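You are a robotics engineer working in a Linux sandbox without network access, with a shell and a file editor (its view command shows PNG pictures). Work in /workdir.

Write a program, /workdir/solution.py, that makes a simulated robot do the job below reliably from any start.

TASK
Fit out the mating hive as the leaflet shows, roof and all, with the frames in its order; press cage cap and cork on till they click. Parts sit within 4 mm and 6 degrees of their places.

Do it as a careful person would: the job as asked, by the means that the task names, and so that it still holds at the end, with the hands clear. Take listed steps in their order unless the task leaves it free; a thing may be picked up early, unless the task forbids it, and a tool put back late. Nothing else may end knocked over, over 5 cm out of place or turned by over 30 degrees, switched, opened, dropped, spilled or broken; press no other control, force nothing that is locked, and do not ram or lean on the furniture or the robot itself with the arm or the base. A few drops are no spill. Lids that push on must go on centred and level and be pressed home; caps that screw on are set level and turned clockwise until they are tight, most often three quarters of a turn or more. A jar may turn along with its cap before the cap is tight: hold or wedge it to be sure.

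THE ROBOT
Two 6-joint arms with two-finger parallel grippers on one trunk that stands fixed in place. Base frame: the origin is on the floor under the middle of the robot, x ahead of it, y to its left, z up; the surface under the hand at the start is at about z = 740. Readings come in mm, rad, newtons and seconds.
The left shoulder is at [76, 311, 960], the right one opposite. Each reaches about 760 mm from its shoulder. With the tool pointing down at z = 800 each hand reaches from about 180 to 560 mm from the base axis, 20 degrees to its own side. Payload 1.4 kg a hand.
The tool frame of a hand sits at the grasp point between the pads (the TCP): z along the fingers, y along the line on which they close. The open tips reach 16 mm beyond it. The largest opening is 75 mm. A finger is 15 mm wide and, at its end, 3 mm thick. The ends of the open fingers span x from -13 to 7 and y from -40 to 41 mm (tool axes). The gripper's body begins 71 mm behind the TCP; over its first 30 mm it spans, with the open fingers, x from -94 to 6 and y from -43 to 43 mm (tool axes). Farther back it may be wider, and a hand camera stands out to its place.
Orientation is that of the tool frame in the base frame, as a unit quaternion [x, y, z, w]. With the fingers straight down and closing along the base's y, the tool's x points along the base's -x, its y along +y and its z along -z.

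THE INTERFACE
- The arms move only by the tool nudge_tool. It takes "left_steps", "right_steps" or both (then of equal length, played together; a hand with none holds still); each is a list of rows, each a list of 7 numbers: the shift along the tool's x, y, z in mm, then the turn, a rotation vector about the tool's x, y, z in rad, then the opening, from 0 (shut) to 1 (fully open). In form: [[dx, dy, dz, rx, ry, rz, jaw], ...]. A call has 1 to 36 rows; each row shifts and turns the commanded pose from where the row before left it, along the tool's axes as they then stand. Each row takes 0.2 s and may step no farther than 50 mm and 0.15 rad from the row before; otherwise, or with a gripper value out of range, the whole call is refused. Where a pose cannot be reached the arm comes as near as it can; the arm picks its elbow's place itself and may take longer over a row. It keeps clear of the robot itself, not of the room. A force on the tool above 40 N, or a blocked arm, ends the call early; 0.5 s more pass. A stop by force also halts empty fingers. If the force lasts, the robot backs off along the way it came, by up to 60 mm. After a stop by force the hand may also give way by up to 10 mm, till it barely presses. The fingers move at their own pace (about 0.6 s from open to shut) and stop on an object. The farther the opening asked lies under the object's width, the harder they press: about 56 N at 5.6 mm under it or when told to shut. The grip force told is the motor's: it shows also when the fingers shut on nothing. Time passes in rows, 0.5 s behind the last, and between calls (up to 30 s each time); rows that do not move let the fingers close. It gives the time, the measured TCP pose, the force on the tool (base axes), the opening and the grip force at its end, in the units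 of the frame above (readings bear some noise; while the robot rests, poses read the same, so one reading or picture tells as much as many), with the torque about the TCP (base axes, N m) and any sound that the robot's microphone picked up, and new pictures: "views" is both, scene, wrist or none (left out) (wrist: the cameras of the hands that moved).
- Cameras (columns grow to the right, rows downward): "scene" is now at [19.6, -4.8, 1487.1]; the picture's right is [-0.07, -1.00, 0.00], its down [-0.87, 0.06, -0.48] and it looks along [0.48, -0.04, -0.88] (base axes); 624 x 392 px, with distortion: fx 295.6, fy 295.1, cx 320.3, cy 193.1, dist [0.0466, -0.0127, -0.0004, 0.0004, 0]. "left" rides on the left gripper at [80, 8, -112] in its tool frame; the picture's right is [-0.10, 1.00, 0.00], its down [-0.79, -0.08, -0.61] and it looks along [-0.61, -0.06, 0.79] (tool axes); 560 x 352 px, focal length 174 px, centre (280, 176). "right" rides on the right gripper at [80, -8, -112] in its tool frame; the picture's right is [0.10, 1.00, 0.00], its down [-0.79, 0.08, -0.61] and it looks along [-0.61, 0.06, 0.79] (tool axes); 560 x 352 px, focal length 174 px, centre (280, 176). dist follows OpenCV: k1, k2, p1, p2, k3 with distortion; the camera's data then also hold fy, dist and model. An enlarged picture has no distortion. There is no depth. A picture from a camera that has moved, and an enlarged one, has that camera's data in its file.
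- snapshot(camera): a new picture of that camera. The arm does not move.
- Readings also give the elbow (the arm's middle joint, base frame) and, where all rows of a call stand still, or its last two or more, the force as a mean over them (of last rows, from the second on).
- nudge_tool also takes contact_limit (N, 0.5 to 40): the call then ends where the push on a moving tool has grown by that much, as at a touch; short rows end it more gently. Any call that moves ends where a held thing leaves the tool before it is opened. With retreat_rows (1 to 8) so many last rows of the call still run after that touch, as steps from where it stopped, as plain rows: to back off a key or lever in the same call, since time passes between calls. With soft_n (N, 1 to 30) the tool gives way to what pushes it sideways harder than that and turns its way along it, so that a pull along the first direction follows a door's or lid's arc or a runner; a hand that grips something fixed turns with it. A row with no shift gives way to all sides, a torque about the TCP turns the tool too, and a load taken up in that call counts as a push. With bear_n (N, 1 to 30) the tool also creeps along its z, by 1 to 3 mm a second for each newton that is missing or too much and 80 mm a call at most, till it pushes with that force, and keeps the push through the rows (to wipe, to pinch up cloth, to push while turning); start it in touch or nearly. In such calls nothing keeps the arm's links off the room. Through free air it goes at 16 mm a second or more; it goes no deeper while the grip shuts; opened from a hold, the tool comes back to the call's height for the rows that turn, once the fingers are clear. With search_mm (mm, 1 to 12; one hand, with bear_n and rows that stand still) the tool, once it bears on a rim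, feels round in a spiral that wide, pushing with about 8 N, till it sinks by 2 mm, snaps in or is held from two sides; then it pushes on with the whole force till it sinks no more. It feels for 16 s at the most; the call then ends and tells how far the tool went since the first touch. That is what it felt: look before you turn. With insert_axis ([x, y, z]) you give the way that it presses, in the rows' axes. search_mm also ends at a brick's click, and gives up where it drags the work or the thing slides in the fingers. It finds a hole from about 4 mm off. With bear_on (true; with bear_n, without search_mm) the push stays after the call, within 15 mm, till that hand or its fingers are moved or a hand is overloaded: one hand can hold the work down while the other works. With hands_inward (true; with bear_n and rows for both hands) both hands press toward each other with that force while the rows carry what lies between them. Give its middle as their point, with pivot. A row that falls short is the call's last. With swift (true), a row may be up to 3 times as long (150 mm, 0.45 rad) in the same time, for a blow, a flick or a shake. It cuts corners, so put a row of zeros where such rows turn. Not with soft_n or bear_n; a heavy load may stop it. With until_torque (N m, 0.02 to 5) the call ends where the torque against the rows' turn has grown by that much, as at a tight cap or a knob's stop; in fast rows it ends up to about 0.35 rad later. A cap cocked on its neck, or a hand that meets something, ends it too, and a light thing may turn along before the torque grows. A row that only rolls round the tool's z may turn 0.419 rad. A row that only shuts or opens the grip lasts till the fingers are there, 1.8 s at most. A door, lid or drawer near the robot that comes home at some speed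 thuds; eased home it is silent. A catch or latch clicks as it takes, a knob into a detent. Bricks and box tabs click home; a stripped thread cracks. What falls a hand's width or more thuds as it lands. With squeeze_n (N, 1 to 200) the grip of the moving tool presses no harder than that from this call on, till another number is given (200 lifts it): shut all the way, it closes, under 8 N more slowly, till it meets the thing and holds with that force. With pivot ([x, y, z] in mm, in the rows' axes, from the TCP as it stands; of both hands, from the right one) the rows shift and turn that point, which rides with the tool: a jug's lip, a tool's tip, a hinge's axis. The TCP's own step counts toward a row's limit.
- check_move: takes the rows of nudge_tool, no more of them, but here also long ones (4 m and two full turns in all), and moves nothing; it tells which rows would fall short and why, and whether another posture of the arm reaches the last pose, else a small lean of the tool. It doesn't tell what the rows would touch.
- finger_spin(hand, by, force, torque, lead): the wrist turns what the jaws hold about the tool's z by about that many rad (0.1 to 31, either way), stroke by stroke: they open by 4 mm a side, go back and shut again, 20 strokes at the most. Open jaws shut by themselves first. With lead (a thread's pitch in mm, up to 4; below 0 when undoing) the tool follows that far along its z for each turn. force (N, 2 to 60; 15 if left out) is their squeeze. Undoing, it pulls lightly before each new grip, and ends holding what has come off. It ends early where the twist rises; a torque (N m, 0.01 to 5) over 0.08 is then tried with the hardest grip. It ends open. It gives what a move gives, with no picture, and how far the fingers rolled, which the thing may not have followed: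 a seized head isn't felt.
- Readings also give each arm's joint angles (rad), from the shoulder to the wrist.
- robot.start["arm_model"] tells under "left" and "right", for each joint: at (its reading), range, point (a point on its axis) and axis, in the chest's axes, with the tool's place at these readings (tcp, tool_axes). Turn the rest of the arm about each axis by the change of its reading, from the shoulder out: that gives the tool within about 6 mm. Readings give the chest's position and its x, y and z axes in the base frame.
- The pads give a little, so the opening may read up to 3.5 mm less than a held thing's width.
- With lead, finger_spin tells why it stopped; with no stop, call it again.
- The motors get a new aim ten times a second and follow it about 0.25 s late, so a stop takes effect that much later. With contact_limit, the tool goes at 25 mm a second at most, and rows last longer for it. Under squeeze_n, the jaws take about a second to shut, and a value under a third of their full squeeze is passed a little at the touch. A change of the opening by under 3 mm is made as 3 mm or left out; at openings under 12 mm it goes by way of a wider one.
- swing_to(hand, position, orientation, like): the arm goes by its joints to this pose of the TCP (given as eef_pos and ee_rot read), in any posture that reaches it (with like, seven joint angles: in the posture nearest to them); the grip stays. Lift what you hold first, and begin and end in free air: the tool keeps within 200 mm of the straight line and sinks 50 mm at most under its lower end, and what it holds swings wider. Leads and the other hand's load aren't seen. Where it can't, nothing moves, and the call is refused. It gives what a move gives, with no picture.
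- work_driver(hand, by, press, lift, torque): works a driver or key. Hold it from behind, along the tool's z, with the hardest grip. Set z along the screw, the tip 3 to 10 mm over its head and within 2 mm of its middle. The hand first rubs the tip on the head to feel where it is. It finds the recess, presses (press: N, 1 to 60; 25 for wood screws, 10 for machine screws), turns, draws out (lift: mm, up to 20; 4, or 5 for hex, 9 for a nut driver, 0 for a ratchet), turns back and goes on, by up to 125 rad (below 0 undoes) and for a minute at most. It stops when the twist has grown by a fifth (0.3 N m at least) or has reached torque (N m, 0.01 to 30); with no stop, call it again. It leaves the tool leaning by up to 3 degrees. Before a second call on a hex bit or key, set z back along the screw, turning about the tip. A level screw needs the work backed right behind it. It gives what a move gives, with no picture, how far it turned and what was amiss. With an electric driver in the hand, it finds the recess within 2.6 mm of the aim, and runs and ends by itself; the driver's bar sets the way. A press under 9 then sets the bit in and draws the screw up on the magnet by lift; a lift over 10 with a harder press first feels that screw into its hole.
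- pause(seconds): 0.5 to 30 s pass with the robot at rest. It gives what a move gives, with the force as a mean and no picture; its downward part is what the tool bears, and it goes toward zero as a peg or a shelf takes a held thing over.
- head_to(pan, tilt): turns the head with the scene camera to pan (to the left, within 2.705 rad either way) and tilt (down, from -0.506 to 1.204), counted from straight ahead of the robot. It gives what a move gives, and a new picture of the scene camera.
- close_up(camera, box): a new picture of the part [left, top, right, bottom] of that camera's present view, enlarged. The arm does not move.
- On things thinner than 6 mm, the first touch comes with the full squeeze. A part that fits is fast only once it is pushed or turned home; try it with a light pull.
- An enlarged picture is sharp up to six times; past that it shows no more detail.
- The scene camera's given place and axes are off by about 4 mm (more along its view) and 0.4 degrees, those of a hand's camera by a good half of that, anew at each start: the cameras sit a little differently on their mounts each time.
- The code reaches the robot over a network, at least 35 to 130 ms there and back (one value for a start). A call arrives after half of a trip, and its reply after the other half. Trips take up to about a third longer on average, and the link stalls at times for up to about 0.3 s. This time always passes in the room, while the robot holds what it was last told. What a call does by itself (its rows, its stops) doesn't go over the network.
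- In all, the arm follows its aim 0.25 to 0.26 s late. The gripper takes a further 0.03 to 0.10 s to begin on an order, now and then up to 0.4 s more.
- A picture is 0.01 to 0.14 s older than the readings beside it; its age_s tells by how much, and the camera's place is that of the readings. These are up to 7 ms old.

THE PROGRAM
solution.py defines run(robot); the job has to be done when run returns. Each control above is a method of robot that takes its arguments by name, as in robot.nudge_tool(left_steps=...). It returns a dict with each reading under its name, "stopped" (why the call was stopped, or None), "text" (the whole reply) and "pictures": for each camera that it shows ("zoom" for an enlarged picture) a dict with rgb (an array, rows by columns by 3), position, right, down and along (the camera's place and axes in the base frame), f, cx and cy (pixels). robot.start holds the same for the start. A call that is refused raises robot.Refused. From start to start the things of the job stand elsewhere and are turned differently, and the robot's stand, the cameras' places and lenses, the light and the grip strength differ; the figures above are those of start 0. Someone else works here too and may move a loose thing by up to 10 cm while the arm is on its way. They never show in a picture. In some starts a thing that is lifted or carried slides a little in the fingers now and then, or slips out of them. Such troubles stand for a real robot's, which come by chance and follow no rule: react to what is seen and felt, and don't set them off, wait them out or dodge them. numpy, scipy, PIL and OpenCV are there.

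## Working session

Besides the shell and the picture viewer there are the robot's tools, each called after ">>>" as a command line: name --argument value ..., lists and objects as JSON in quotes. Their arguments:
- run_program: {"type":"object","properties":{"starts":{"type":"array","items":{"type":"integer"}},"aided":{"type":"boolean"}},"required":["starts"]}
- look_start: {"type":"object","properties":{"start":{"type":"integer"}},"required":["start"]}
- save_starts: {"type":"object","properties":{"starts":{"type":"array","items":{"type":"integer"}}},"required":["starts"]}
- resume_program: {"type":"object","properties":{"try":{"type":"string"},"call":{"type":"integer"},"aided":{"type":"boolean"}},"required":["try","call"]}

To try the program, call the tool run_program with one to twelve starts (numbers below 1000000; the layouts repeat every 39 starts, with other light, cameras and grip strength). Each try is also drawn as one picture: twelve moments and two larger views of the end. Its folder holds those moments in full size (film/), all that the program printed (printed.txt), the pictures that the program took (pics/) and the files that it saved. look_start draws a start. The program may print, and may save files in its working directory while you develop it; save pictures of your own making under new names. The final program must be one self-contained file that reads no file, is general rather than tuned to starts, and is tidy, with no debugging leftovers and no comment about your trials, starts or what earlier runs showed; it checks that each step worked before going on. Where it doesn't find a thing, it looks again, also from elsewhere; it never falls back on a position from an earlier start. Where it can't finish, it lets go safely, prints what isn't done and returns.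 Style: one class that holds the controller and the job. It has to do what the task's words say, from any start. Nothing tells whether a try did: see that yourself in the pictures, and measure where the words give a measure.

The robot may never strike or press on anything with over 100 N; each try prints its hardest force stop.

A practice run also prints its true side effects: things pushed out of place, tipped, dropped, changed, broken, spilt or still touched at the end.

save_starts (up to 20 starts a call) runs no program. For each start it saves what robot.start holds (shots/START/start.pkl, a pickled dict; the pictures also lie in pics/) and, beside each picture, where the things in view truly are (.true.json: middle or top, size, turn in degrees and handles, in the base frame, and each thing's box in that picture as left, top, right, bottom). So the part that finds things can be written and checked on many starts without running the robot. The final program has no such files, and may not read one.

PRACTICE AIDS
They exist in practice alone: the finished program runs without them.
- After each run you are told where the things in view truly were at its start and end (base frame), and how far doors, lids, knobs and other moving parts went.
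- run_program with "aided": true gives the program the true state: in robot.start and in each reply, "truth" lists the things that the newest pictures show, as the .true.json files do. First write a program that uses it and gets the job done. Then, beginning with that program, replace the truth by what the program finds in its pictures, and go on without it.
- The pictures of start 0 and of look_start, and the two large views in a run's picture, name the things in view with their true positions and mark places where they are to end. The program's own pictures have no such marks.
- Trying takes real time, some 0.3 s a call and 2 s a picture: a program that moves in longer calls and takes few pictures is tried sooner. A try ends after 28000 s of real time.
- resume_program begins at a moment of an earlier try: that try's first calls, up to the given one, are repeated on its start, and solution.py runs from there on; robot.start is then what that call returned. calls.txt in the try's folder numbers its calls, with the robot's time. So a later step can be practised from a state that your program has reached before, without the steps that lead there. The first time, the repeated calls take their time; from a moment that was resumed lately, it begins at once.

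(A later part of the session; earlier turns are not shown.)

```bash
cd /workdir && cat src/70_robot.py src/72_look.py
```

```text
# ---------------------------------------------------------------- the controller and the job

PARKING = {hand: pose((130, 560 * side, 1000), (0, np.pi, 0)) for hand, side in SIDE.items()}
OVERVIEW = np.array([(300, 640, TABLE), (300, -660, TABLE), (190, 0, TABLE), (800, 0, TABLE + 90)])
TABLE_SPOTS = np.array(list(product(np.arange(230, 830, 25), np.arange(-575.0, 576, 25))))
LARGE = ("box", "roof", "crown board", "leaflet", "foundation frame", "honey frame", "brood frame", "second brood frame",
         "rack", "feeder", "parts block")
SMALL = ("cap", "cork", "landing board", "float", "cage", "guard")
FAIR_STEREO = 0.3
SLIPS = np.r_[pose(list(product((-16, -8, 0, 8, 16), [0], (-6, 3, 12)))),  # how a load may have slid between the pads
              spin(Y, np.array([-45, -30, -15, 15, 30, 45]) * DEG)]
DITHERS = np.array([(0, 0), (-1.6, 0.6), (1.2, -1.1), (-2, -1.3)])  # shifts of the aim along the camera's sight and across it
PARTS = ("box", *(part.name for part in STEPS))
MOVABLE = ("box", *CLEARING)
TROUBLES = (RuntimeError, LookupError, ValueError)  # a step has gone wrong, or a plan has nothing to choose from
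KINDS = {name: name for name in LARGE + SMALL} | {part.name: part.kind for part in STEPS}


class HiveFitter:
    """Keeps track of the arms and of the things on the table, and fits out the hive.

    A move that goes wrong raises RuntimeError; the job then frees its hands, looks again and plans anew.
    """

    def __init__(self, robot):
        self.robot = robot
        self.arms = {hand: new_arm(hand, robot.start) for hand in HANDS}
        self.head = None
        self.things = {}
        self.lost = {}
        self.ground = None
        self.at_hand = None
        self.cleared = []
        self.doubted = set()
        self.vacated = {}
        self.poor_stands = []
        self.rack_home = None
        self.clicked = set()
        self.heard = ""
        self.dice = np.random.default_rng(0)
        grasps_of.cache_clear()
        strokes_of.cache_clear()

    def obstacles(self, *but):
        """The known things but for some, and what has been fitted on those."""
        names = {rider.name for thing in but if thing for rider in self.riders(thing)}
        return [thing for thing in self.things.values() if thing.name not in names]

    def riders(self, base):
        """A thing and all that has been fitted on it."""
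        return [base] + [rider for thing in self.things.values() if thing.base == base.name for rider in self.riders(thing)]

    def foundation(self, thing):
        """The thing itself or, if it is fitted, the loose thing that bears it."""
        return self.foundation(self.things[thing.base]) if thing.base else thing

    def shift(self, thing, at):
        change = at @ inverse(thing.at)
        for rider in self.riders(thing):
            rider.at = change @ rider.at

    def follow(self, arm, grip):
        if arm.held:
            self.shift(arm.held, tool_of(arm) @ grip)

    def forget(self, thing):
        """Drops what was known of a thing; the arms keep off the place where it was last till it is found."""
        for rider in self.riders(thing):
            del self.things[rider.name]
            self.lost[rider.name] = heap_of(rider, self.obstacles())
            self.clicked.discard(rider.name)

    # ------------------------------------------------------------ moving

    def order(self, control, **arguments):
        """Calls one of the robot's controls and takes in the readings."""
        try:
            reply = getattr(self.robot, control)(**arguments)
        except self.robot.Refused as refusal:
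            raise RuntimeError(f"{control} was refused: {refusal}") from refusal
        for hand, arm in self.arms.items():
            if hand + "_opening" in reply:
                note_posture(arm, joints_of(reply, hand))
                arm.opening = reply[hand + "_opening"]
                self.follow(arm, arm.grip)
        self.heard += "".join(line for line in reply.get("text", "").splitlines() if line.startswith("heard"))
        return reply

    def swing(self, arm, aim):
        at = forward(arm.hand, aim)
        self.order("swing_to", hand=arm.hand, position=at[:3, 3].tolist(),
                   orientation=Rotation.from_matrix(at[:3, :3]).as_quat().tolist())
        arm.aim = aim

    def relax(self, arm):
        """Sets an arm's aim to where it is, so that it presses on nothing."""
        self.swing(arm, within_limits(arm.q + arm.sag))

    def nudge(self, arm, aims, **options):
        aims = within_limits(aims)
        rows = rows_through(forward(arm.hand, np.r_[[arm.aim], aims]), arm.jaw)
        arm.aim, arm.parked = aims[-1], False
        for first in range(0, len(rows), 36):
            reply = self.order("nudge_tool", **{arm.hand + "_steps": rows[first:first + 36]}, **options)
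            if reply["stopped"] or "out of reach" in reply["text"]:
                arm.aim = arm.q
                self.relax(arm)
                raise RuntimeError(f"the {arm.hand} arm was {reply['stopped'] or 'short of its aim'}")

    def drive(self, arm, path, speed, loads=None):
        """Leads an arm along postures. loads gives the wrenches for tool poses in touch; in free air it learns its lag."""
        start = arm.q
        path = paced(arm.hand, np.r_[[start], path - offsets_of(arm)], speed)
        aims, senses = aims_for(arm, path)
        if loads:
            path = np.r_[[start], path] + offsets_of(arm)
            aims += [give(arm.hand, q, wrench) for q, wrench in zip(path, loads(forward(arm.hand, path)))]
        self.nudge(arm, aims)
        if not loads:
            if span(arm.hand, arm.q, path[-1]) > 45 + 35 * bool(arm.held):
                self.relax(arm)
                raise RuntimeError(f"the {arm.hand} arm is held back")
            lag = (arm.aim - arm.q - arm.sag - senses * arm.slack) * (senses * (arm.q - start) > 0.03)
            arm.slack = (arm.slack + 0.1 * senses * lag).clip(0.5 * SLACK, 2 * SLACK)
            arm.sag = arm.sag + (0.5 if arm.held else 0.1) * lag

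    def glide(self, arm, poses, speed=12, loads=None, leeway=EXACTLY):
        """Leads the tool in straight lines through poses."""
        corners = [tool_of(arm), *poses]
        line = np.concatenate([between(a, b, np.linspace(0, 1, 7)[1:]) for a, b in zip(corners, corners[1:])])
        self.drive(arm, postures_for(arm, line, leeway), speed, loads)

    def settle(self, arm, goal, point, weights, within, tries=5):
        """Corrects the arm till a point on the tool is where the goal would put it."""
        for _ in range(tries):
            start, mend = arm.q, correction(arm, goal, point, weights)
            if mend.miss < within:
                return
            self.nudge(arm, [(arm.aim + mend.aim) / 2, mend.aim])
            moved = (arm.q - start) * np.sign(mend.turns)
            arm.jump = np.where(moved > 0.001, np.maximum(JUMP, (arm.jump + moved - np.abs(mend.turns)) / 2), arm.jump)

    def clearance(self, arm, postures):
        """How far an arm and its load would stay, in each of some postures, from all that they must keep off."""
        own, tools = hand_balls(arm.hand, max(arm.opening, arm.jaw)), forward(arm.hand, postures)
        as_read = off_robot(carry_balls(forward(arm.hand, postures - offsets_of(arm)), own))
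        if arm.held:
            own = np.r_[own, carry_balls(arm.grip, filling(arm.held.kind))]
        balls = np.concatenate([carry_balls(tools, own), arm_balls(arm.hand, postures)[..., 3:, :]], -2)
        margins = [gaps(balls, [*self.obstacles(arm.held), *self.lost.values()]).min(-1), over_table(balls),
                   off_robot(balls), as_read, (780 - np.abs(balls[..., 1]) - balls[..., 3]).min(-1)]
        if arm.held:
            margins.append(-10 - off_table(carry(tools @ arm.grip, [arm.held.shape.middle]), self.ground))
        return np.min(margins, axis=0)

    def travel(self, arm, goal, opening=None):
        """Takes the tool through free air to a pose, the other arm out of its way."""
        if goal is not PARKING[arm.hand]:
            self.park(self.arms[OTHER[arm.hand]])
        arm.jaw = arm.jaw if opening is None else min(opening, FULL_OPENING)
        end, clearance = postures_for(arm, goal[None], ROUGHLY)[0], partial(self.clearance, arm)
        for _ in range(3):
            path = find_path(arm.hand, arm.q + offsets_of(arm), end, clearance, self.dice)
            if path is not None:
                return self.thread(arm, np.concatenate([np.linspace(a, b, 13)[1:] for a, b in zip(path, path[1:])]))
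            if not self.edge_away(arm):
                break
        raise RuntimeError(f"the {arm.hand} arm finds no way")

    def thread(self, arm, path):
        """Leads an arm along a path; before a narrow end it looks where it truly is, and slows down."""
        margins, speed = self.clearance(arm, path), 26 if arm.held else 34
        roomy = np.flatnonzero(margins > 18)
        if margins[-1] < 10 and len(roomy):
            self.drive(arm, path[:roomy[-1] + 1], speed)
            self.look(arm)
            path, speed = path[roomy[-1] + 1:], 12
        self.drive(arm, path, speed)

    def edge_away(self, arm):
        """Moves an arm a little, to where it has more room; tells whether there is such a place."""
        start = arm.q + offsets_of(arm)
        nearby = within_limits(arm.q + 0.05 * self.dice.normal(size=(500, 6)), 0.05) + offsets_of(arm)
        margins = self.clearance(arm, np.linspace(start, nearby, 4))
        best = margins.sum(0).argmax()
        if margins[-1, best] < margins[0, best] + 2:
            return False
        self.drive(arm, nearby[[best]], 6, no_loads)
        return True

    def park(self, arm):
        if not arm.parked:
            self.travel(arm, PARKING[arm.hand])
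            arm.parked = True

    def set_jaws(self, arm, opening):
        arm.jaw = min(opening, FULL_OPENING)
        self.nudge(arm, [arm.aim] * 2)

    # ------------------------------------------------------------ looking

    def blind_balls(self):
        return np.concatenate([np.r_[carry_balls(tool_of(arm), hand_balls(hand, arm.opening)) + [0, 0, 0, 2],
                                     arm_balls(hand, arm.q + offsets_of(arm)) + [0, 0, 0, 12]]
                               for hand, arm in self.arms.items()])

    def hand_view(self, arm, focus=None):
        """A picture from a hand, enlarged around some points if they are given."""
        arm.lens.at = eye_of(arm)
        if focus is None:
            picture = self.order("snapshot", camera=arm.hand)["pictures"][arm.hand]
        else:
            picture = self.order("close_up", camera=arm.hand, box=box_around(arm.lens, focus, 1.5, 3.2))["pictures"]["zoom"]
        view = view_of(picture, eye_of(arm), self.blind_balls())
        view.table = arm.table = balance(view, arm.table)
        view.play, view.errors = eye_play(arm)
        return view

    def head_view(self, focus):
        """A picture from the head, enlarged around some points."""
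        picture = self.order("close_up", camera="scene", box=box_around(self.head, focus, 2, 6))["pictures"]["zoom"]
        view = view_of(picture, self.head.at, self.blind_balls())
        view.table = balance(view, self.head.table)
        view.play = freedoms(view.at, [3, 3, 2, 0.15 * DEG, 0.15 * DEG, 0.15 * DEG])
        return view

    def stereo(self, arm, tool):
        """How well (0 to 1) the head would tell the place of a hand's load along the sight of that hand's camera."""
        points = carry(tool @ arm.grip, arm.held.shape.edges[:, :2].mean(1))
        blind = np.r_[carry_balls(tool, hand_balls(arm.hand, arm.opening)),
                      arm_balls(arm.hand, solve(arm.hand, tool)[0]) + [0, 0, 0, 12]]
        share = visible(Record(**{**vars(self.head), "blind": blind}), self.obstacles(arm.held), points).mean()
        return share * np.linalg.norm(np.cross(unit(points.mean(0) - self.head.at[:3, 3]), tool[:3, :3] @ CAMERA_SIGHT))

    def show(self, arm, near, base):
        """Holds a load where the head sees it well, not far from a tool pose, and looks at it together with a base."""
        middle, marks = carry(near @ arm.grip, arm.held.shape.middle), carry(base.at, base.shape.edges[:, :2].mean(1))
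        tools = (pose(middle + self.dice.uniform((-70, -70, 0), (70, 70, 90), (1500, 3)))
                 @ spin(Z, self.dice.uniform(-1.8, 1.8, 1500)) @ pose(turn=0.3 * self.dice.normal(size=(1500, 3)))
                 @ pose(-middle) @ near)
        postures, room = solve(arm.hand, tools)

        def merit(k):
            shown = in_sight(Record(**{**vars(arm.lens), "at": tools[k] @ arm.mount}), marks).mean()
            detour = span(arm.hand, postures[k], solve(arm.hand, near)[0])
            return self.stereo(arm, tools[k]).clip(max=0.6) + 0.5 * min(shown, 0.8) - detour / 2500

        some = np.flatnonzero(room > 0.15)[:400]
        some = some[self.clearance(arm, postures[some]) > 22][:150] if len(some) else some
        if len(some):
            self.travel(arm, tools[max(some, key=merit)])
            self.sight(arm, base, with_head=True)

    def showing(self, views):
        """The things of which the views should show something, the sharpest first."""
        things, finest = [thing for thing in self.obstacles() if thing.kind != "leaflet"], {}
        marks = [carry(thing.at, thing.shape.edges[:, :2].mean(1)) for thing in things]
        points, owners = np.concatenate(marks), np.repeat(np.arange(len(things)), list(map(len, marks)))
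        for view in views:
            grain = np.linalg.norm(points - view.at[:3, 3], axis=1) / view.f
            for k in np.flatnonzero(visible(view, things, points) & (grain < 2.5)):
                finest[owners[k]] = min(finest.get(owners[k], np.inf), grain[k])
        return [things[number] for number in sorted(finest, key=finest.get)]

    def match(self, views, wanted, carrier, unsure, loose, width, depth):
        """Fits the views' cameras and the wanted things to each other; the first view is the carrier's.

        An unsure thing may have slid, and if loose it may also be tilted or raised. The carrier's load may have slid
        in the fingers, along its camera's sight by depth. width widens all that.
        What the views don't bear out stays as it was known.
        """
        held = carrier and carrier.held
        load = self.riders(held) if held else []
        play = [([view, *load * (view is views[0])], view.play) for view in views]
        for thing in wanted:
            radius, slides = np.linalg.norm(thing.shape.half), not thing.base or thing.kind == "crown board"
            if thing is held:
                along_sight = tool_of(carrier) @ frame_of((0, 0, 0), Y, CAMERA_SIGHT)
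                twists = width * freedoms(along_sight, [2.5, 1.2, depth, 1.5 * DEG, 4 * DEG, 1.5 * DEG])
            elif thing is unsure and loose:
                twists = in_the_air(thing, 2.5 * width, width * min(2.5 / radius, 0.06))[1]
            else:
                spread = (1 + 1.5 * slides) * width if thing is unsure else 0.4 + 0.4 * slides + slides * bool(thing.base)
                twists = on_table(thing, spread, spread / radius)[1]
            play.append((self.riders(thing), twists))
        before = [thing.at for thing in wanted]
        result = fit(views, self.obstacles(), wanted, play)
        for thing, at in zip(wanted, before):
            if support(result, thing) < 0.2 and not thing.base:
                self.shift(thing, at)
        return result

    def interpret(self, views, carrier=None, unsure=None, loose=False, guesses=(), depth=2.5):
        """Matches views in several ways, each from what was known, and keeps the best fit.

        guesses are other poses from which the unsure thing may have slid; they are given the benefit of the doubt.
        """
        chief = [thing for thing in (carrier and carrier.held, unsure) if thing]
        wanted = chief + [thing for thing in self.showing(views) if not among(thing, chief)][:8]
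        members = [*views, *self.obstacles()]
        known, best = [member.at for member in members], None
        for guess, width in (*[(guess, 1) for guess in guesses], (None, 1), (None, 3)):
            if width > 1 and best.merit > WELL_BORNE + 0.03:
                break
            for member, at in zip(members, known):
                member.at = at
            if guess is not None:
                self.shift(unsure, guess)
            if carrier:
                self.follow(carrier, carrier.first_grip)
            result = self.match(views, wanted, carrier, unsure, loose and guess is None, width, depth)
            result.merit = np.mean([support(result, thing) for thing in chief] or [support(result)]) + 0.04 * (guess is not None)
            if not best or result.merit > best.merit + 0.03:
                best, best.views, best.poses = result, views, [member.at for member in members]
        for member, at in zip(members, best.poses):
            member.at = at
        return best

    def has_slid(self, arm, views, shown):
        """Searches matched views for a load that shows poorly where it was grasped; tells whether it is held elsewhere."""
        held, known, tool = arm.held, arm.held.at, views[0].at @ inverse(eye_of(arm)) @ tool_of(arm)
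        play = [(self.riders(held), freedoms(tool, [4, 1.2, 4, 1.5 * DEG, 6 * DEG, 1.5 * DEG]))]
        best, grip = max(shown + 0.08, 0.4), None
        for slip in SLIPS if shown < WELL_BORNE + 0.03 else ():
            self.shift(held, tool @ slip @ arm.first_grip)
            borne = support(fit(views, self.obstacles(), [held], play), held)
            if borne > best:
                best, grip = borne, inverse(tool) @ held.at
        self.shift(held, known)
        if grip is not None:
            arm.first_grip = grip
        return grip is not None

    def look(self, arm, focus=None, with_head=False, beside=None, **doubts):
        """Takes a picture from a hand and learns from it where the hand, its load and the things around are; gives the fit.

        The head may add a picture of the load, the unsure thing and another beside them.
        """
        views = [self.hand_view(arm, focus)]
        if with_head:
            shown = [corners_of(thing) for thing in (arm.held, doubts.get("unsure"), beside) if thing]
            views.append(self.head_view(np.concatenate(shown)))
        gauged = arm.held and with_head and self.stereo(arm, tool_of(arm)) > FAIR_STEREO
        depth, places = 0.5 if arm.held and is_small(arm.held) and not gauged else 2.5, [view.at for view in views]
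        result = self.interpret(views, arm, depth=depth, **doubts)
        if gauged and self.has_slid(arm, views, support(result, arm.held)):
            for view, at in zip(views, places):
                view.at = at
            result = self.interpret(views, arm, depth=depth, **doubts)
        scenery = [thing for thing in self.obstacles(arm.held) if result.borne.get(thing.name, (0, 0))[1] > 25]
        if scenery and support(result, *scenery) < 0.22 and arm.calibrated:
            arm.doubt, arm.calibrated = arm.doubt + np.diag((0.45 * ERROR_SPREADS) ** 2), False
            return self.look(arm, focus, with_head, beside, **doubts)
        if support(result) > 0.2:
            errors, arm.calibrated = views[0].errors, True
            arm.error = arm.error + errors @ result.amounts[:6]
            arm.doubt = arm.doubt - 0.9 * errors @ (np.eye(6) - result.covariance[:6, :6]) @ errors.T
        if arm.held:
            if support(result, arm.held) > 0.25:
                arm.grip = inverse(tool_of(arm)) @ arm.held.at
            if mismatch(arm.held.kind, arm.grip, arm.first_grip) > 8 or gauged and support(result, arm.held) > 0.33:
                arm.first_grip = arm.grip
            self.follow(arm, arm.grip)
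        return result

    def sight(self, arm, thing, **options):
        """Looks at a thing that the hand is about to work on; it, or another one nearby, may have been moved meanwhile."""
        known = {other.name: other.at for other in self.obstacles()}
        result = self.look(arm, unsure=thing, loose=not thing.base and not lies_firmly(thing), **options)
        suspects = [self.things[name] for name, (share, count) in result.borne.items() if share < 0.15 and count > 100]
        suspects = [other for other in suspects if other.kind in MOVABLE and not other.base
                    and not among(other, [thing, arm.held])]
        if support(result, thing) < WELL_BORNE - 0.06 * bool(thing.base):
            suspects.append(self.foundation(thing))
        for suspect in suspects:
            views = [self.hand_view(arm, around(suspect.at, 130)), self.head_view(around(suspect.at, 170))]
            shown = max(self.refind(suspect, views, 125), support(result, thing) - 0.05)
            if suspect is thing and shown < 0.22 and proof(views, self.obstacles(), thing).share > 0.3 and thing.kind != "box":
                self.forget(thing)
                raise RuntimeError(f"the {thing.name} is gone")
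        for other in (thing, *suspects):
            if mismatch(other.kind, other.at, known[other.name]) > 22:
                raise RuntimeError(f"the {other.name} isn't where it was")

    def refind(self, thing, views, reach):
        """Searches views for a thing that has slid from its known place, or for its lid; gives how well it is then borne out."""
        top = [thing, *(rider for rider in self.riders(thing) if rider.kind in ("crown board", "roof"))][-1]
        others, centre = self.obstacles(thing), pose(middle_of(top) * [1, 1, 0])
        rest = spin(Z, -heading(top.at)) @ inverse(centre) @ top.at
        shown, known = proof(views, self.obstacles(), top), tried(views, others, top.kind, top.at, on_table, DEG)
        known = max(credit(shown), credit(known.proof) if known else 0)
        found = search(views, others, top.kind, [rest], centre[:2, 3], (reach, reach))
        if not found or credit(found.proof) < max(known + 0.08, 0.35 if shown.share > 0.25 else SURE + 0.05):
            return known
        turned_round = len(self.riders(thing)) > 1 and abs(heading(found.at @ inverse(top.at))) > np.pi / 2
        self.shift(thing, nearest(top.kind, found.at @ spin(Z, np.pi * turned_round), top.at) @ inverse(top.at) @ thing.at)
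        return credit(found.proof)

    def face(self, points, needs, arms):
        """Brings the best of some hands to where its camera shows the neediest points; gives that arm."""
        options = [choose_viewpoint(arm, points, needs, self.obstacles(), self.lost.values(), self.dice) for arm in arms]
        best = max(options, key=lambda option: option.merit)
        self.travel(best.arm, best.tool)
        return best.arm
```

```bash
cd /workdir && cat src/78_job.py; cat dev/probe.py | tail -60
```

```text
    # ------------------------------------------------------------ the job

    def reserved(self):
        """The rack's own place, while it is away."""
        return [] if self.rack_home is None else [body("rack", self.rack_home, "place of the rack")]

    def best_stand(self, staying, kept_clear=()):
        things = self.things | {place.name: place for place in self.reserved()}
        return choose_stand(things, self.ground, staying, self.poor_stands, kept_clear)

    def stops_for(self, thing, kept_clear=(), rests=1):
        """Ways to set a thing down, in its first few rests, that leave the floor before the entrance free."""
        due = self.due()[0]
        apron = [body("apron", self.things["box"].at)] * (due in STEPS[:2] and (due.name != thing.name or bool(kept_clear)))
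        return [way for rest in rests_of(thing.kind)[:rests]
                for way in free_stops(thing.kind, rest, self.obstacles(thing),
                                      [*apron, *self.reserved(), *kept_clear], self.ground)
                if mismatch(thing.kind, way[0], thing.at) > 25]

    def open_ways(self, thing, ways, ignored):
        loose = [other for other in self.obstacles(thing, *ignored) if other.kind in CLEARING and not other.base]
        return [way for way in ways if gaps(carry_balls(way, filling(thing.kind)), loose).min() > 0]

    def plan(self, thing, goals, ignored=()):
        """The moves that take a thing to one of some ways, were some other things gone; None if there are none."""
        obstacles, upright = self.obstacles(thing, *ignored), thing.at[2, :3] @ rests_of(thing.kind)[0][2, :3] > 0.9
        return choose_moves(grasps_of(thing.kind), lifting_way(thing.kind, thing.at, obstacles),
                            self.open_ways(thing, goals, ignored), partial(self.stops_for, thing, rests=1 if upright else 4),
                            obstacles, self.ground)

    def plan_shoves(self, thing, goals, ignored=()):
        """Strokes that bring a thing to where a hand can take it, and then the moves to its goals; None if there are none.

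        Once a part has proved hard to get, a wider choice of strokes is gone through.
        """
        grasps, obstacles = grasps_of(thing.kind), self.obstacles(thing, *ignored)
        goals = [way for way in self.open_ways(thing, goals, ignored) if len(goals) > 1 or best_hold(grasps, way, obstacles)]
        if not goals or corners_of(thing)[:, 2].min() > TABLE + 3:
            return None
        priors = np.tile(np.where(np.isfinite(rough_costs(grasps, turned_about(thing))).any((0, 1)), DETOUR, np.inf), (2, 1))
        if len(goals) == 1:
            balls = carry_balls(goals[0][0] @ grasps.tools, hand_balls("left", grasps.widths + 9))
            suited = np.isfinite(rough_costs(grasps, goals)[0]) & (gaps(balls, obstacles).min(1) > 1)
            priors -= DETOUR * np.repeat(suited.reshape(2, -1, grasps.alike).any(2), grasps.alike, axis=1)
        with_rake = any(other.kind == "float" and not other.base for other in self.obstacles(thing))
        rounds = 5 if self.doubted else 1
        chains = ((chain, body(thing.kind, chain[-1].poses[-1], thing.name))
                  for chain in choose_shoves(thing, priors + grasps.costs, obstacles, self.ground, with_rake, rounds))
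        for chain, shoved_thing in islice((pair for pair in chains if lifting_cost(pair[1], obstacles) < np.inf), 8):
            moves = self.plan(shoved_thing, goals, ignored)
            if moves:
                return chain + moves
        return None

    def move_to_stop(self, thing, move):
        self.set_down(self.take(thing, move), move.join, move.openings[1])

    def clear_away(self, thing, kept_clear, staying):
        """Takes a loose thing a step toward a place where it is out of the way; tells whether it could."""
        if thing.kind == "box":
            stand = self.best_stand(staying, kept_clear)
            return len(stand.route) > 1 and self.move_box(stand, staying)
        if self.cleared.count(thing.name) > 12:
            return False
        self.cleared.append(thing.name)
        vacated = self.vacated.get(thing.name, [])
        for lanes in [vacated + kept_clear, kept_clear][not vacated:]:
            stops = self.stops_for(thing, lanes) or self.stops_for(thing, kept_clear[-2:])
            moves = self.plan(thing, stops)
            if moves:
                break
        if self.unblock(thing, stops, moves, staying):
            return True
        if moves:
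            self.vacated[thing.name] = vacated + kept_clear
            self.move_to_stop(thing, moves[0])
        return bool(moves)

    def unblock(self, thing, goals, moves, staying):
        """If a thing's moves are poor or none, clears away what keeps the hand off it, or shoves it; tells whether it did."""
        limit = price(moves) - DETOUR - 3
        if limit < 4:
            return False
        ends = np.array([[*middle_of(thing), 0], *[[*way[-1, :3, 3], 0] for way in goals if len(goals) == 1]])
        near = [other for other in self.obstacles(thing, *staying) if not other.base and gaps(ends, [other], 240.0).min() < 240]
        loose = sorted((other for other in near if other.kind in CLEARING), key=lambda other: -CLEARING[other.kind])
        boxes = [other for other in near if other.kind == "box"]

        def better_moves(*arguments):
            others = self.plan(*arguments)
            return others if price(others) < limit else None

        planners = [better_moves] if moves else [self.plan, self.plan_shoves]
        for ignored, planner in list(product([[], *filter(None, (loose, boxes and boxes + loose))], planners))[1:]:
            found = planner(thing, goals, ignored)
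            if not found:
                continue
            aside = [other for other in ignored
                     if gaps(carry_balls(other.at, filling(other.kind)), lanes_of(thing, found)).min() > 5]
            for spared in [aside, *([other] for other in ignored)]:
                fewer = [other for other in ignored if not among(other, spared)]
                without = 0 < len(fewer) < len(ignored) and planner(thing, goals, fewer)
                ignored, found = (fewer, without) if without else (ignored, found)
            if not ignored:
                self.shove(thing, found[0])
                return True
            if len(staying) < 3 and any(self.clear_away(other, lanes_of(thing, found), [*staying, thing])
                                        for other in ignored[::-1]):
                return True
        return not moves and len(staying) < 3 and self.slide_aside(thing, goals, loose, staying)

    def in_rack(self):
        racks = [thing for thing in self.obstacles() if thing.kind == "rack"]
        return [thing for rack in racks for thing in self.obstacles(rack)
                if (np.abs(carry(inverse(rack.at), middle_of(thing))[:2]) < (125, 55)).all()]

    @contextmanager
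    def loaded_rack(self):
        """Lets what hangs in the rack count as a part of it for a while."""
        hanging = self.in_rack()
        for thing in hanging:
            thing.base = "rack"
        try:
            yield
        finally:
            for thing in hanging:
                thing.base = None

    def routes_for(self, thing, staying):
        away = thing.kind == "rack" and self.rack_home is not None
        with self.loaded_rack():
            slides = slides_of(thing, self.obstacles() + self.reserved() * (not away), self.ground, staying)
        return routes_near(thing, self.rack_home if away else thing.at, slides)

    def slide(self, thing, berth, staying):
        """Clears one thing out of the way of the box or the rack, or else slides that along its route; tells whether it could."""
        if berth.blockers:
            lanes = [body(thing.kind, at) for at in berth.route]
            return any(self.clear_away(other, lanes, [*staying, thing]) for other in berth.blockers)
        if thing.kind == "rack" and self.rack_home is None:
            self.rack_home = thing.at
        with self.loaded_rack():
            self.drag(thing, smoothed(berth.route))
        return True

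    def would_do(self, thing, goals, ignored, other, at):
        """Tells whether a thing could be got to its goals, were some things gone and another one elsewhere."""
        with self.loaded_rack():
            before = other.at
            self.shift(other, at)
            goals = [at @ inverse(before) @ way for way in goals] if other.kind == "box" and len(goals) == 1 else goals
            found = self.plan(thing, goals, ignored) or self.plan_shoves(thing, goals, ignored)
            self.shift(other, before)
        return bool(found)

    def slide_aside(self, thing, goals, loose, staying):
        """Makes way for a hand where the rack or the open box keeps it off a thing; tells whether it did."""
        heavy = [self.things[name] for name in ("rack", "box")[:2 - bool(self.things["crown board"].base)] if name in self.things]
        heavy = [other for other in heavy if not among(other, staying) and not among(thing, self.in_rack())]
        for other, ignored in [(other, loose) for other in heavy] + [(one, [two, *loose]) for two, one in permutations(heavy, 2)]:
            trial = partial(self.would_do, thing, goals)
            if trial([other, *ignored], other, other.at) and not trial(ignored, other, other.at):
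                for berth in islice(self.routes_for(other, [*staying, thing]), 70):
                    if trial(ignored, other, berth.route[-1]):
                        return self.slide(other, berth, [*staying, thing])
        return False

    def rack_is_back(self):
        return self.rack_home is None or off_place("rack", self.things["rack"].at, self.rack_home) < RACK_LEEWAY + 5

    def put_rack_back(self):
        """Takes the rack a step toward its place; tells whether there is no more to be done about it."""
        if self.rack_is_back():
            return True
        rack, staying = self.things["rack"], [self.things["box"]]
        berth = next(self.routes_for(rack, staying), None)
        return (not berth or off_place("rack", berth.route[-1], self.rack_home) > RACK_LEEWAY
                or not self.slide(rack, berth, staying))

    def shut_in(self, stand):
        """The loose parts that a hand could hardly take when they are due, were the box at the end of its route."""
        fixed, hive = [thing for thing in self.obstacles() if thing.name not in PARTS], [body("box", stand.route[-1])]
        for part in STEPS:
            thing = self.things[part.name]
            if not thing.base and part.kind in CLEARING:
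                if lifting_cost(thing, fixed + hive) > min(lifting_cost(thing, fixed) + 9,
                                                           99 if CLEARING[part.kind] < 20 else np.inf):
                    yield thing
            if part.name == "crown board":
                hive.append(body("roof", stand.route[-1] @ SEATS["roof"]))

    def move_box(self, stand, staying, fetched=()):
        """Clears one thing out of the box's way, or else slides the box along its route; tells whether it could."""
        kept_clear = [body("box", at) for at in stand.route] + [body("apron", stand.route[-1])]
        for thing in [*fetched, *stand.blockers]:
            berth = [body("berth", stand.route[-1])] * among(thing, fetched)
            if self.clear_away(thing, berth + kept_clear, staying and [*staying, self.things["box"]]):
                return True
        if len(stand.route) > 1 and not stand.blockers:
            self.drag(self.things["box"], smoothed(stand.route))
            self.look_over(STEPS[:2])
            return True
        return False

    def place_box(self):
        """Turns and slides the box toward where the arms can work on it; tells whether it already stands there."""
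        stuck = []
        while len(stuck) < 4:
            stand = self.best_stand(stuck)
            if self.move_box(stand, [], [] if stuck else list(self.shut_in(stand))):
                return False
            if not stand.blockers:
                break
            stuck += stand.blockers
        return True

    def fetch_shut_in(self):
        """Fetches one of the parts that the closed hive would shut in; tells whether none is left."""
        stand = Record(route=self.things["box"].at[None], blockers=[])
        return not self.move_box(stand, [], list(self.shut_in(stand)))

    def provide(self):
        """While the float can still serve as a rake, brings the last parts to hand; tells whether they all are."""
        box = self.things["box"]
        for part in (part for part in STEPS if part.name in ("crown board", "roof")):
            thing, goals = self.things[part.name], [box.at @ part.way]
            loose = [other for other in self.obstacles(thing) if other.kind in CLEARING and not other.base]
            if not thing.base and not self.plan(thing, goals, loose) and self.unblock(thing, goals, None, [box]):
                return False
        return self.fetch_shut_in()

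    def make_room(self, thing):
        """Where no hand can bring a part to its place, first has it looked for anew, then tries another stand for the box."""
        if thing.name in self.doubted and not self.things["crown board"].base:
            if lifting_cost(thing, self.obstacles(thing)) < np.inf:
                self.poor_stands.append(self.things["box"].at)
            if not self.place_box():
                return
        self.doubted.add(thing.name)
        self.forget(thing)
        raise RuntimeError(f"no hand can bring the {thing.name} to its place")

    def fit_part(self, part):
        """Takes a part a step toward its seat; tells whether it is there."""
        if part.name in self.clicked and self.inspect(part):
            return True
        thing, base = self.things[part.name], self.things[part.base]
        seat, gate = base.at @ part.seat, min(part.gates)
        shift, turn = off_seat(part.kind, thing.at, seat)
        engaged = (np.linalg.norm(turn) < 22 * DEG and np.linalg.norm(np.cross(shift, part.outward)) < 13
                   and np.linalg.norm(shift) < part.depth + 8)
        if engaged:
            way, gates = way_home(part), {gate: part.gates[gate]}
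            moves = choose_moves(grasps_of(part.kind), thing.at[None], [base.at @ way], list, self.obstacles(thing), self.ground)
        else:
            way, gates = part.way, part.gates
            moves = self.plan(thing, [base.at @ way])
        if not (engaged and moves) and self.unblock(thing, [base.at @ way], moves, [self.things["box"]]):
            return False
        if not moves:
            self.make_room(thing)
            return False
        if len(moves) > 1:
            self.move_to_stop(thing, moves[0])
            return False
        way = inverse(base.at) @ moves[0].join
        arm = self.take(thing, moves[0])
        if not engaged:
            if is_small(thing) and self.stereo(arm, base.at @ way[max(gates)] @ inverse(arm.grip)) < 1.3 * FAIR_STEREO:
                self.show(arm, base.at @ way[-1] @ inverse(arm.grip), base)
            self.travel(arm, base.at @ way[-1] @ inverse(arm.grip))
            self.sight(arm, base, with_head=True)
            self.glide(arm, base.at @ way[:max(gates):-1] @ inverse(arm.grip))
        self.insert(arm, part, way, gates, engaged and shift @ part.outward > 2.5)
        self.let_go(arm, moves[0].openings[1])
        if part.push == CLICKING_PUSH:
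            self.click_home(arm, part)
        return self.inspect(part, arm)

    def sits_right(self, part):
        """Tells whether a part is on its seat, as far as it is known, and if so notes that it is fitted."""
        thing, seat = self.things[part.name], self.things[part.base].at @ part.seat
        shift, turn = off_seat(part.kind, thing.at, seat)
        shift -= min(shift @ part.outward, 0) * part.outward
        level = np.abs(carry(thing.at, thing.shape.hull)[:, 2] - carry(seat, thing.shape.hull)[:, 2]).max() < 4.5
        placed = np.linalg.norm(shift[:2]) < part.play and abs(turn[2]) * thing.shape.half[:2].max() < part.play + 0.5
        if part.push == CLICKING_PUSH:
            level, placed, shift = part.name in self.clicked, np.linalg.norm(shift) < 12, 0 * shift
        thing.base = part.base if level and placed else None
        if thing.base:
            self.shift(thing, seat @ pose(shift * [1, 1, 0], turn * Z))
        return bool(thing.base)

    def inspect(self, part, arm=None):
        """Looks at a part that has been put, in doubt also from elsewhere; tells whether it sits right."""
        thing, base = self.things[part.name], self.things[part.base]
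        thing.base = None
        for again in (False, True):
            seat = nearest(part.kind, base.at @ part.seat, thing.at)
            haunts = [nearest(part.kind, at, seat) for at in base.at @ part.haunts]
            focus, doubts = np.r_[corners_of(thing), around(seat, 30)], {"unsure": thing, "loose": True, "guesses": haunts}
            if again:
                points = carry(seat, thing.shape.edges[:, :2].mean(1))
                arm = self.face(points, np.ones(len(points)), self.arms.values())
                self.look(arm)
            if arm:
                shown = support(self.look(arm, focus, True, base if part.name == "crown board" else None, **doubts), thing)
            else:
                shown = support(self.interpret([self.head_view(np.r_[focus, corners_of(base)])], **doubts), thing)
            if (shown > 0.25 or again and part.name in self.clicked) and self.sits_right(part):
                return True
            if arm and shown > (0.2 if again else WELL_BORNE):
                return False
        self.forget(thing)
        raise RuntimeError(f"the {part.name} doesn't show at its place")

    def look_over(self, parts):
        """Inspects fitted parts once more, from the head; those that have shifted are due again."""
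        for part in parts:
            if self.things[part.name].base:
                for arm in self.arms.values():
                    self.park(arm)
                self.inspect(part)
        return True
def job(d):
    S=pickle.load(open('/workdir/dev/resume_state.pkl','rb')) if False else STATE
    d.restore(S); arm=d.arms['right']
    note_posture(arm,joints_of(d.robot.start,'right')); d.follow(arm,arm.grip); box=d.things['box']
    def tell():
        r=inverse(box.at)@d.things['guard'].at; print('est',r[:3,3]-[0,-81,26],turn_of(r)/DEG,carry(r,[(-40,-4,0),(40,-4,0)]).ravel(),[t for t in d.truth if t['name'] in('hive box','mouse guard')][:2])
    tell(); d.look(arm,np.r_[corners_of(arm.held),around(arm.held.at,40)],with_head=True,unsure=box); tell()
    d.relax(arm); g=arm.held; arm.held=None; d.set_jaws(arm,13); d.look(arm,np.r_[corners_of(g),around(g.at,40)],with_head=True,unsure=g,loose=True); tell()
def run(robot): main(robot,job)
```

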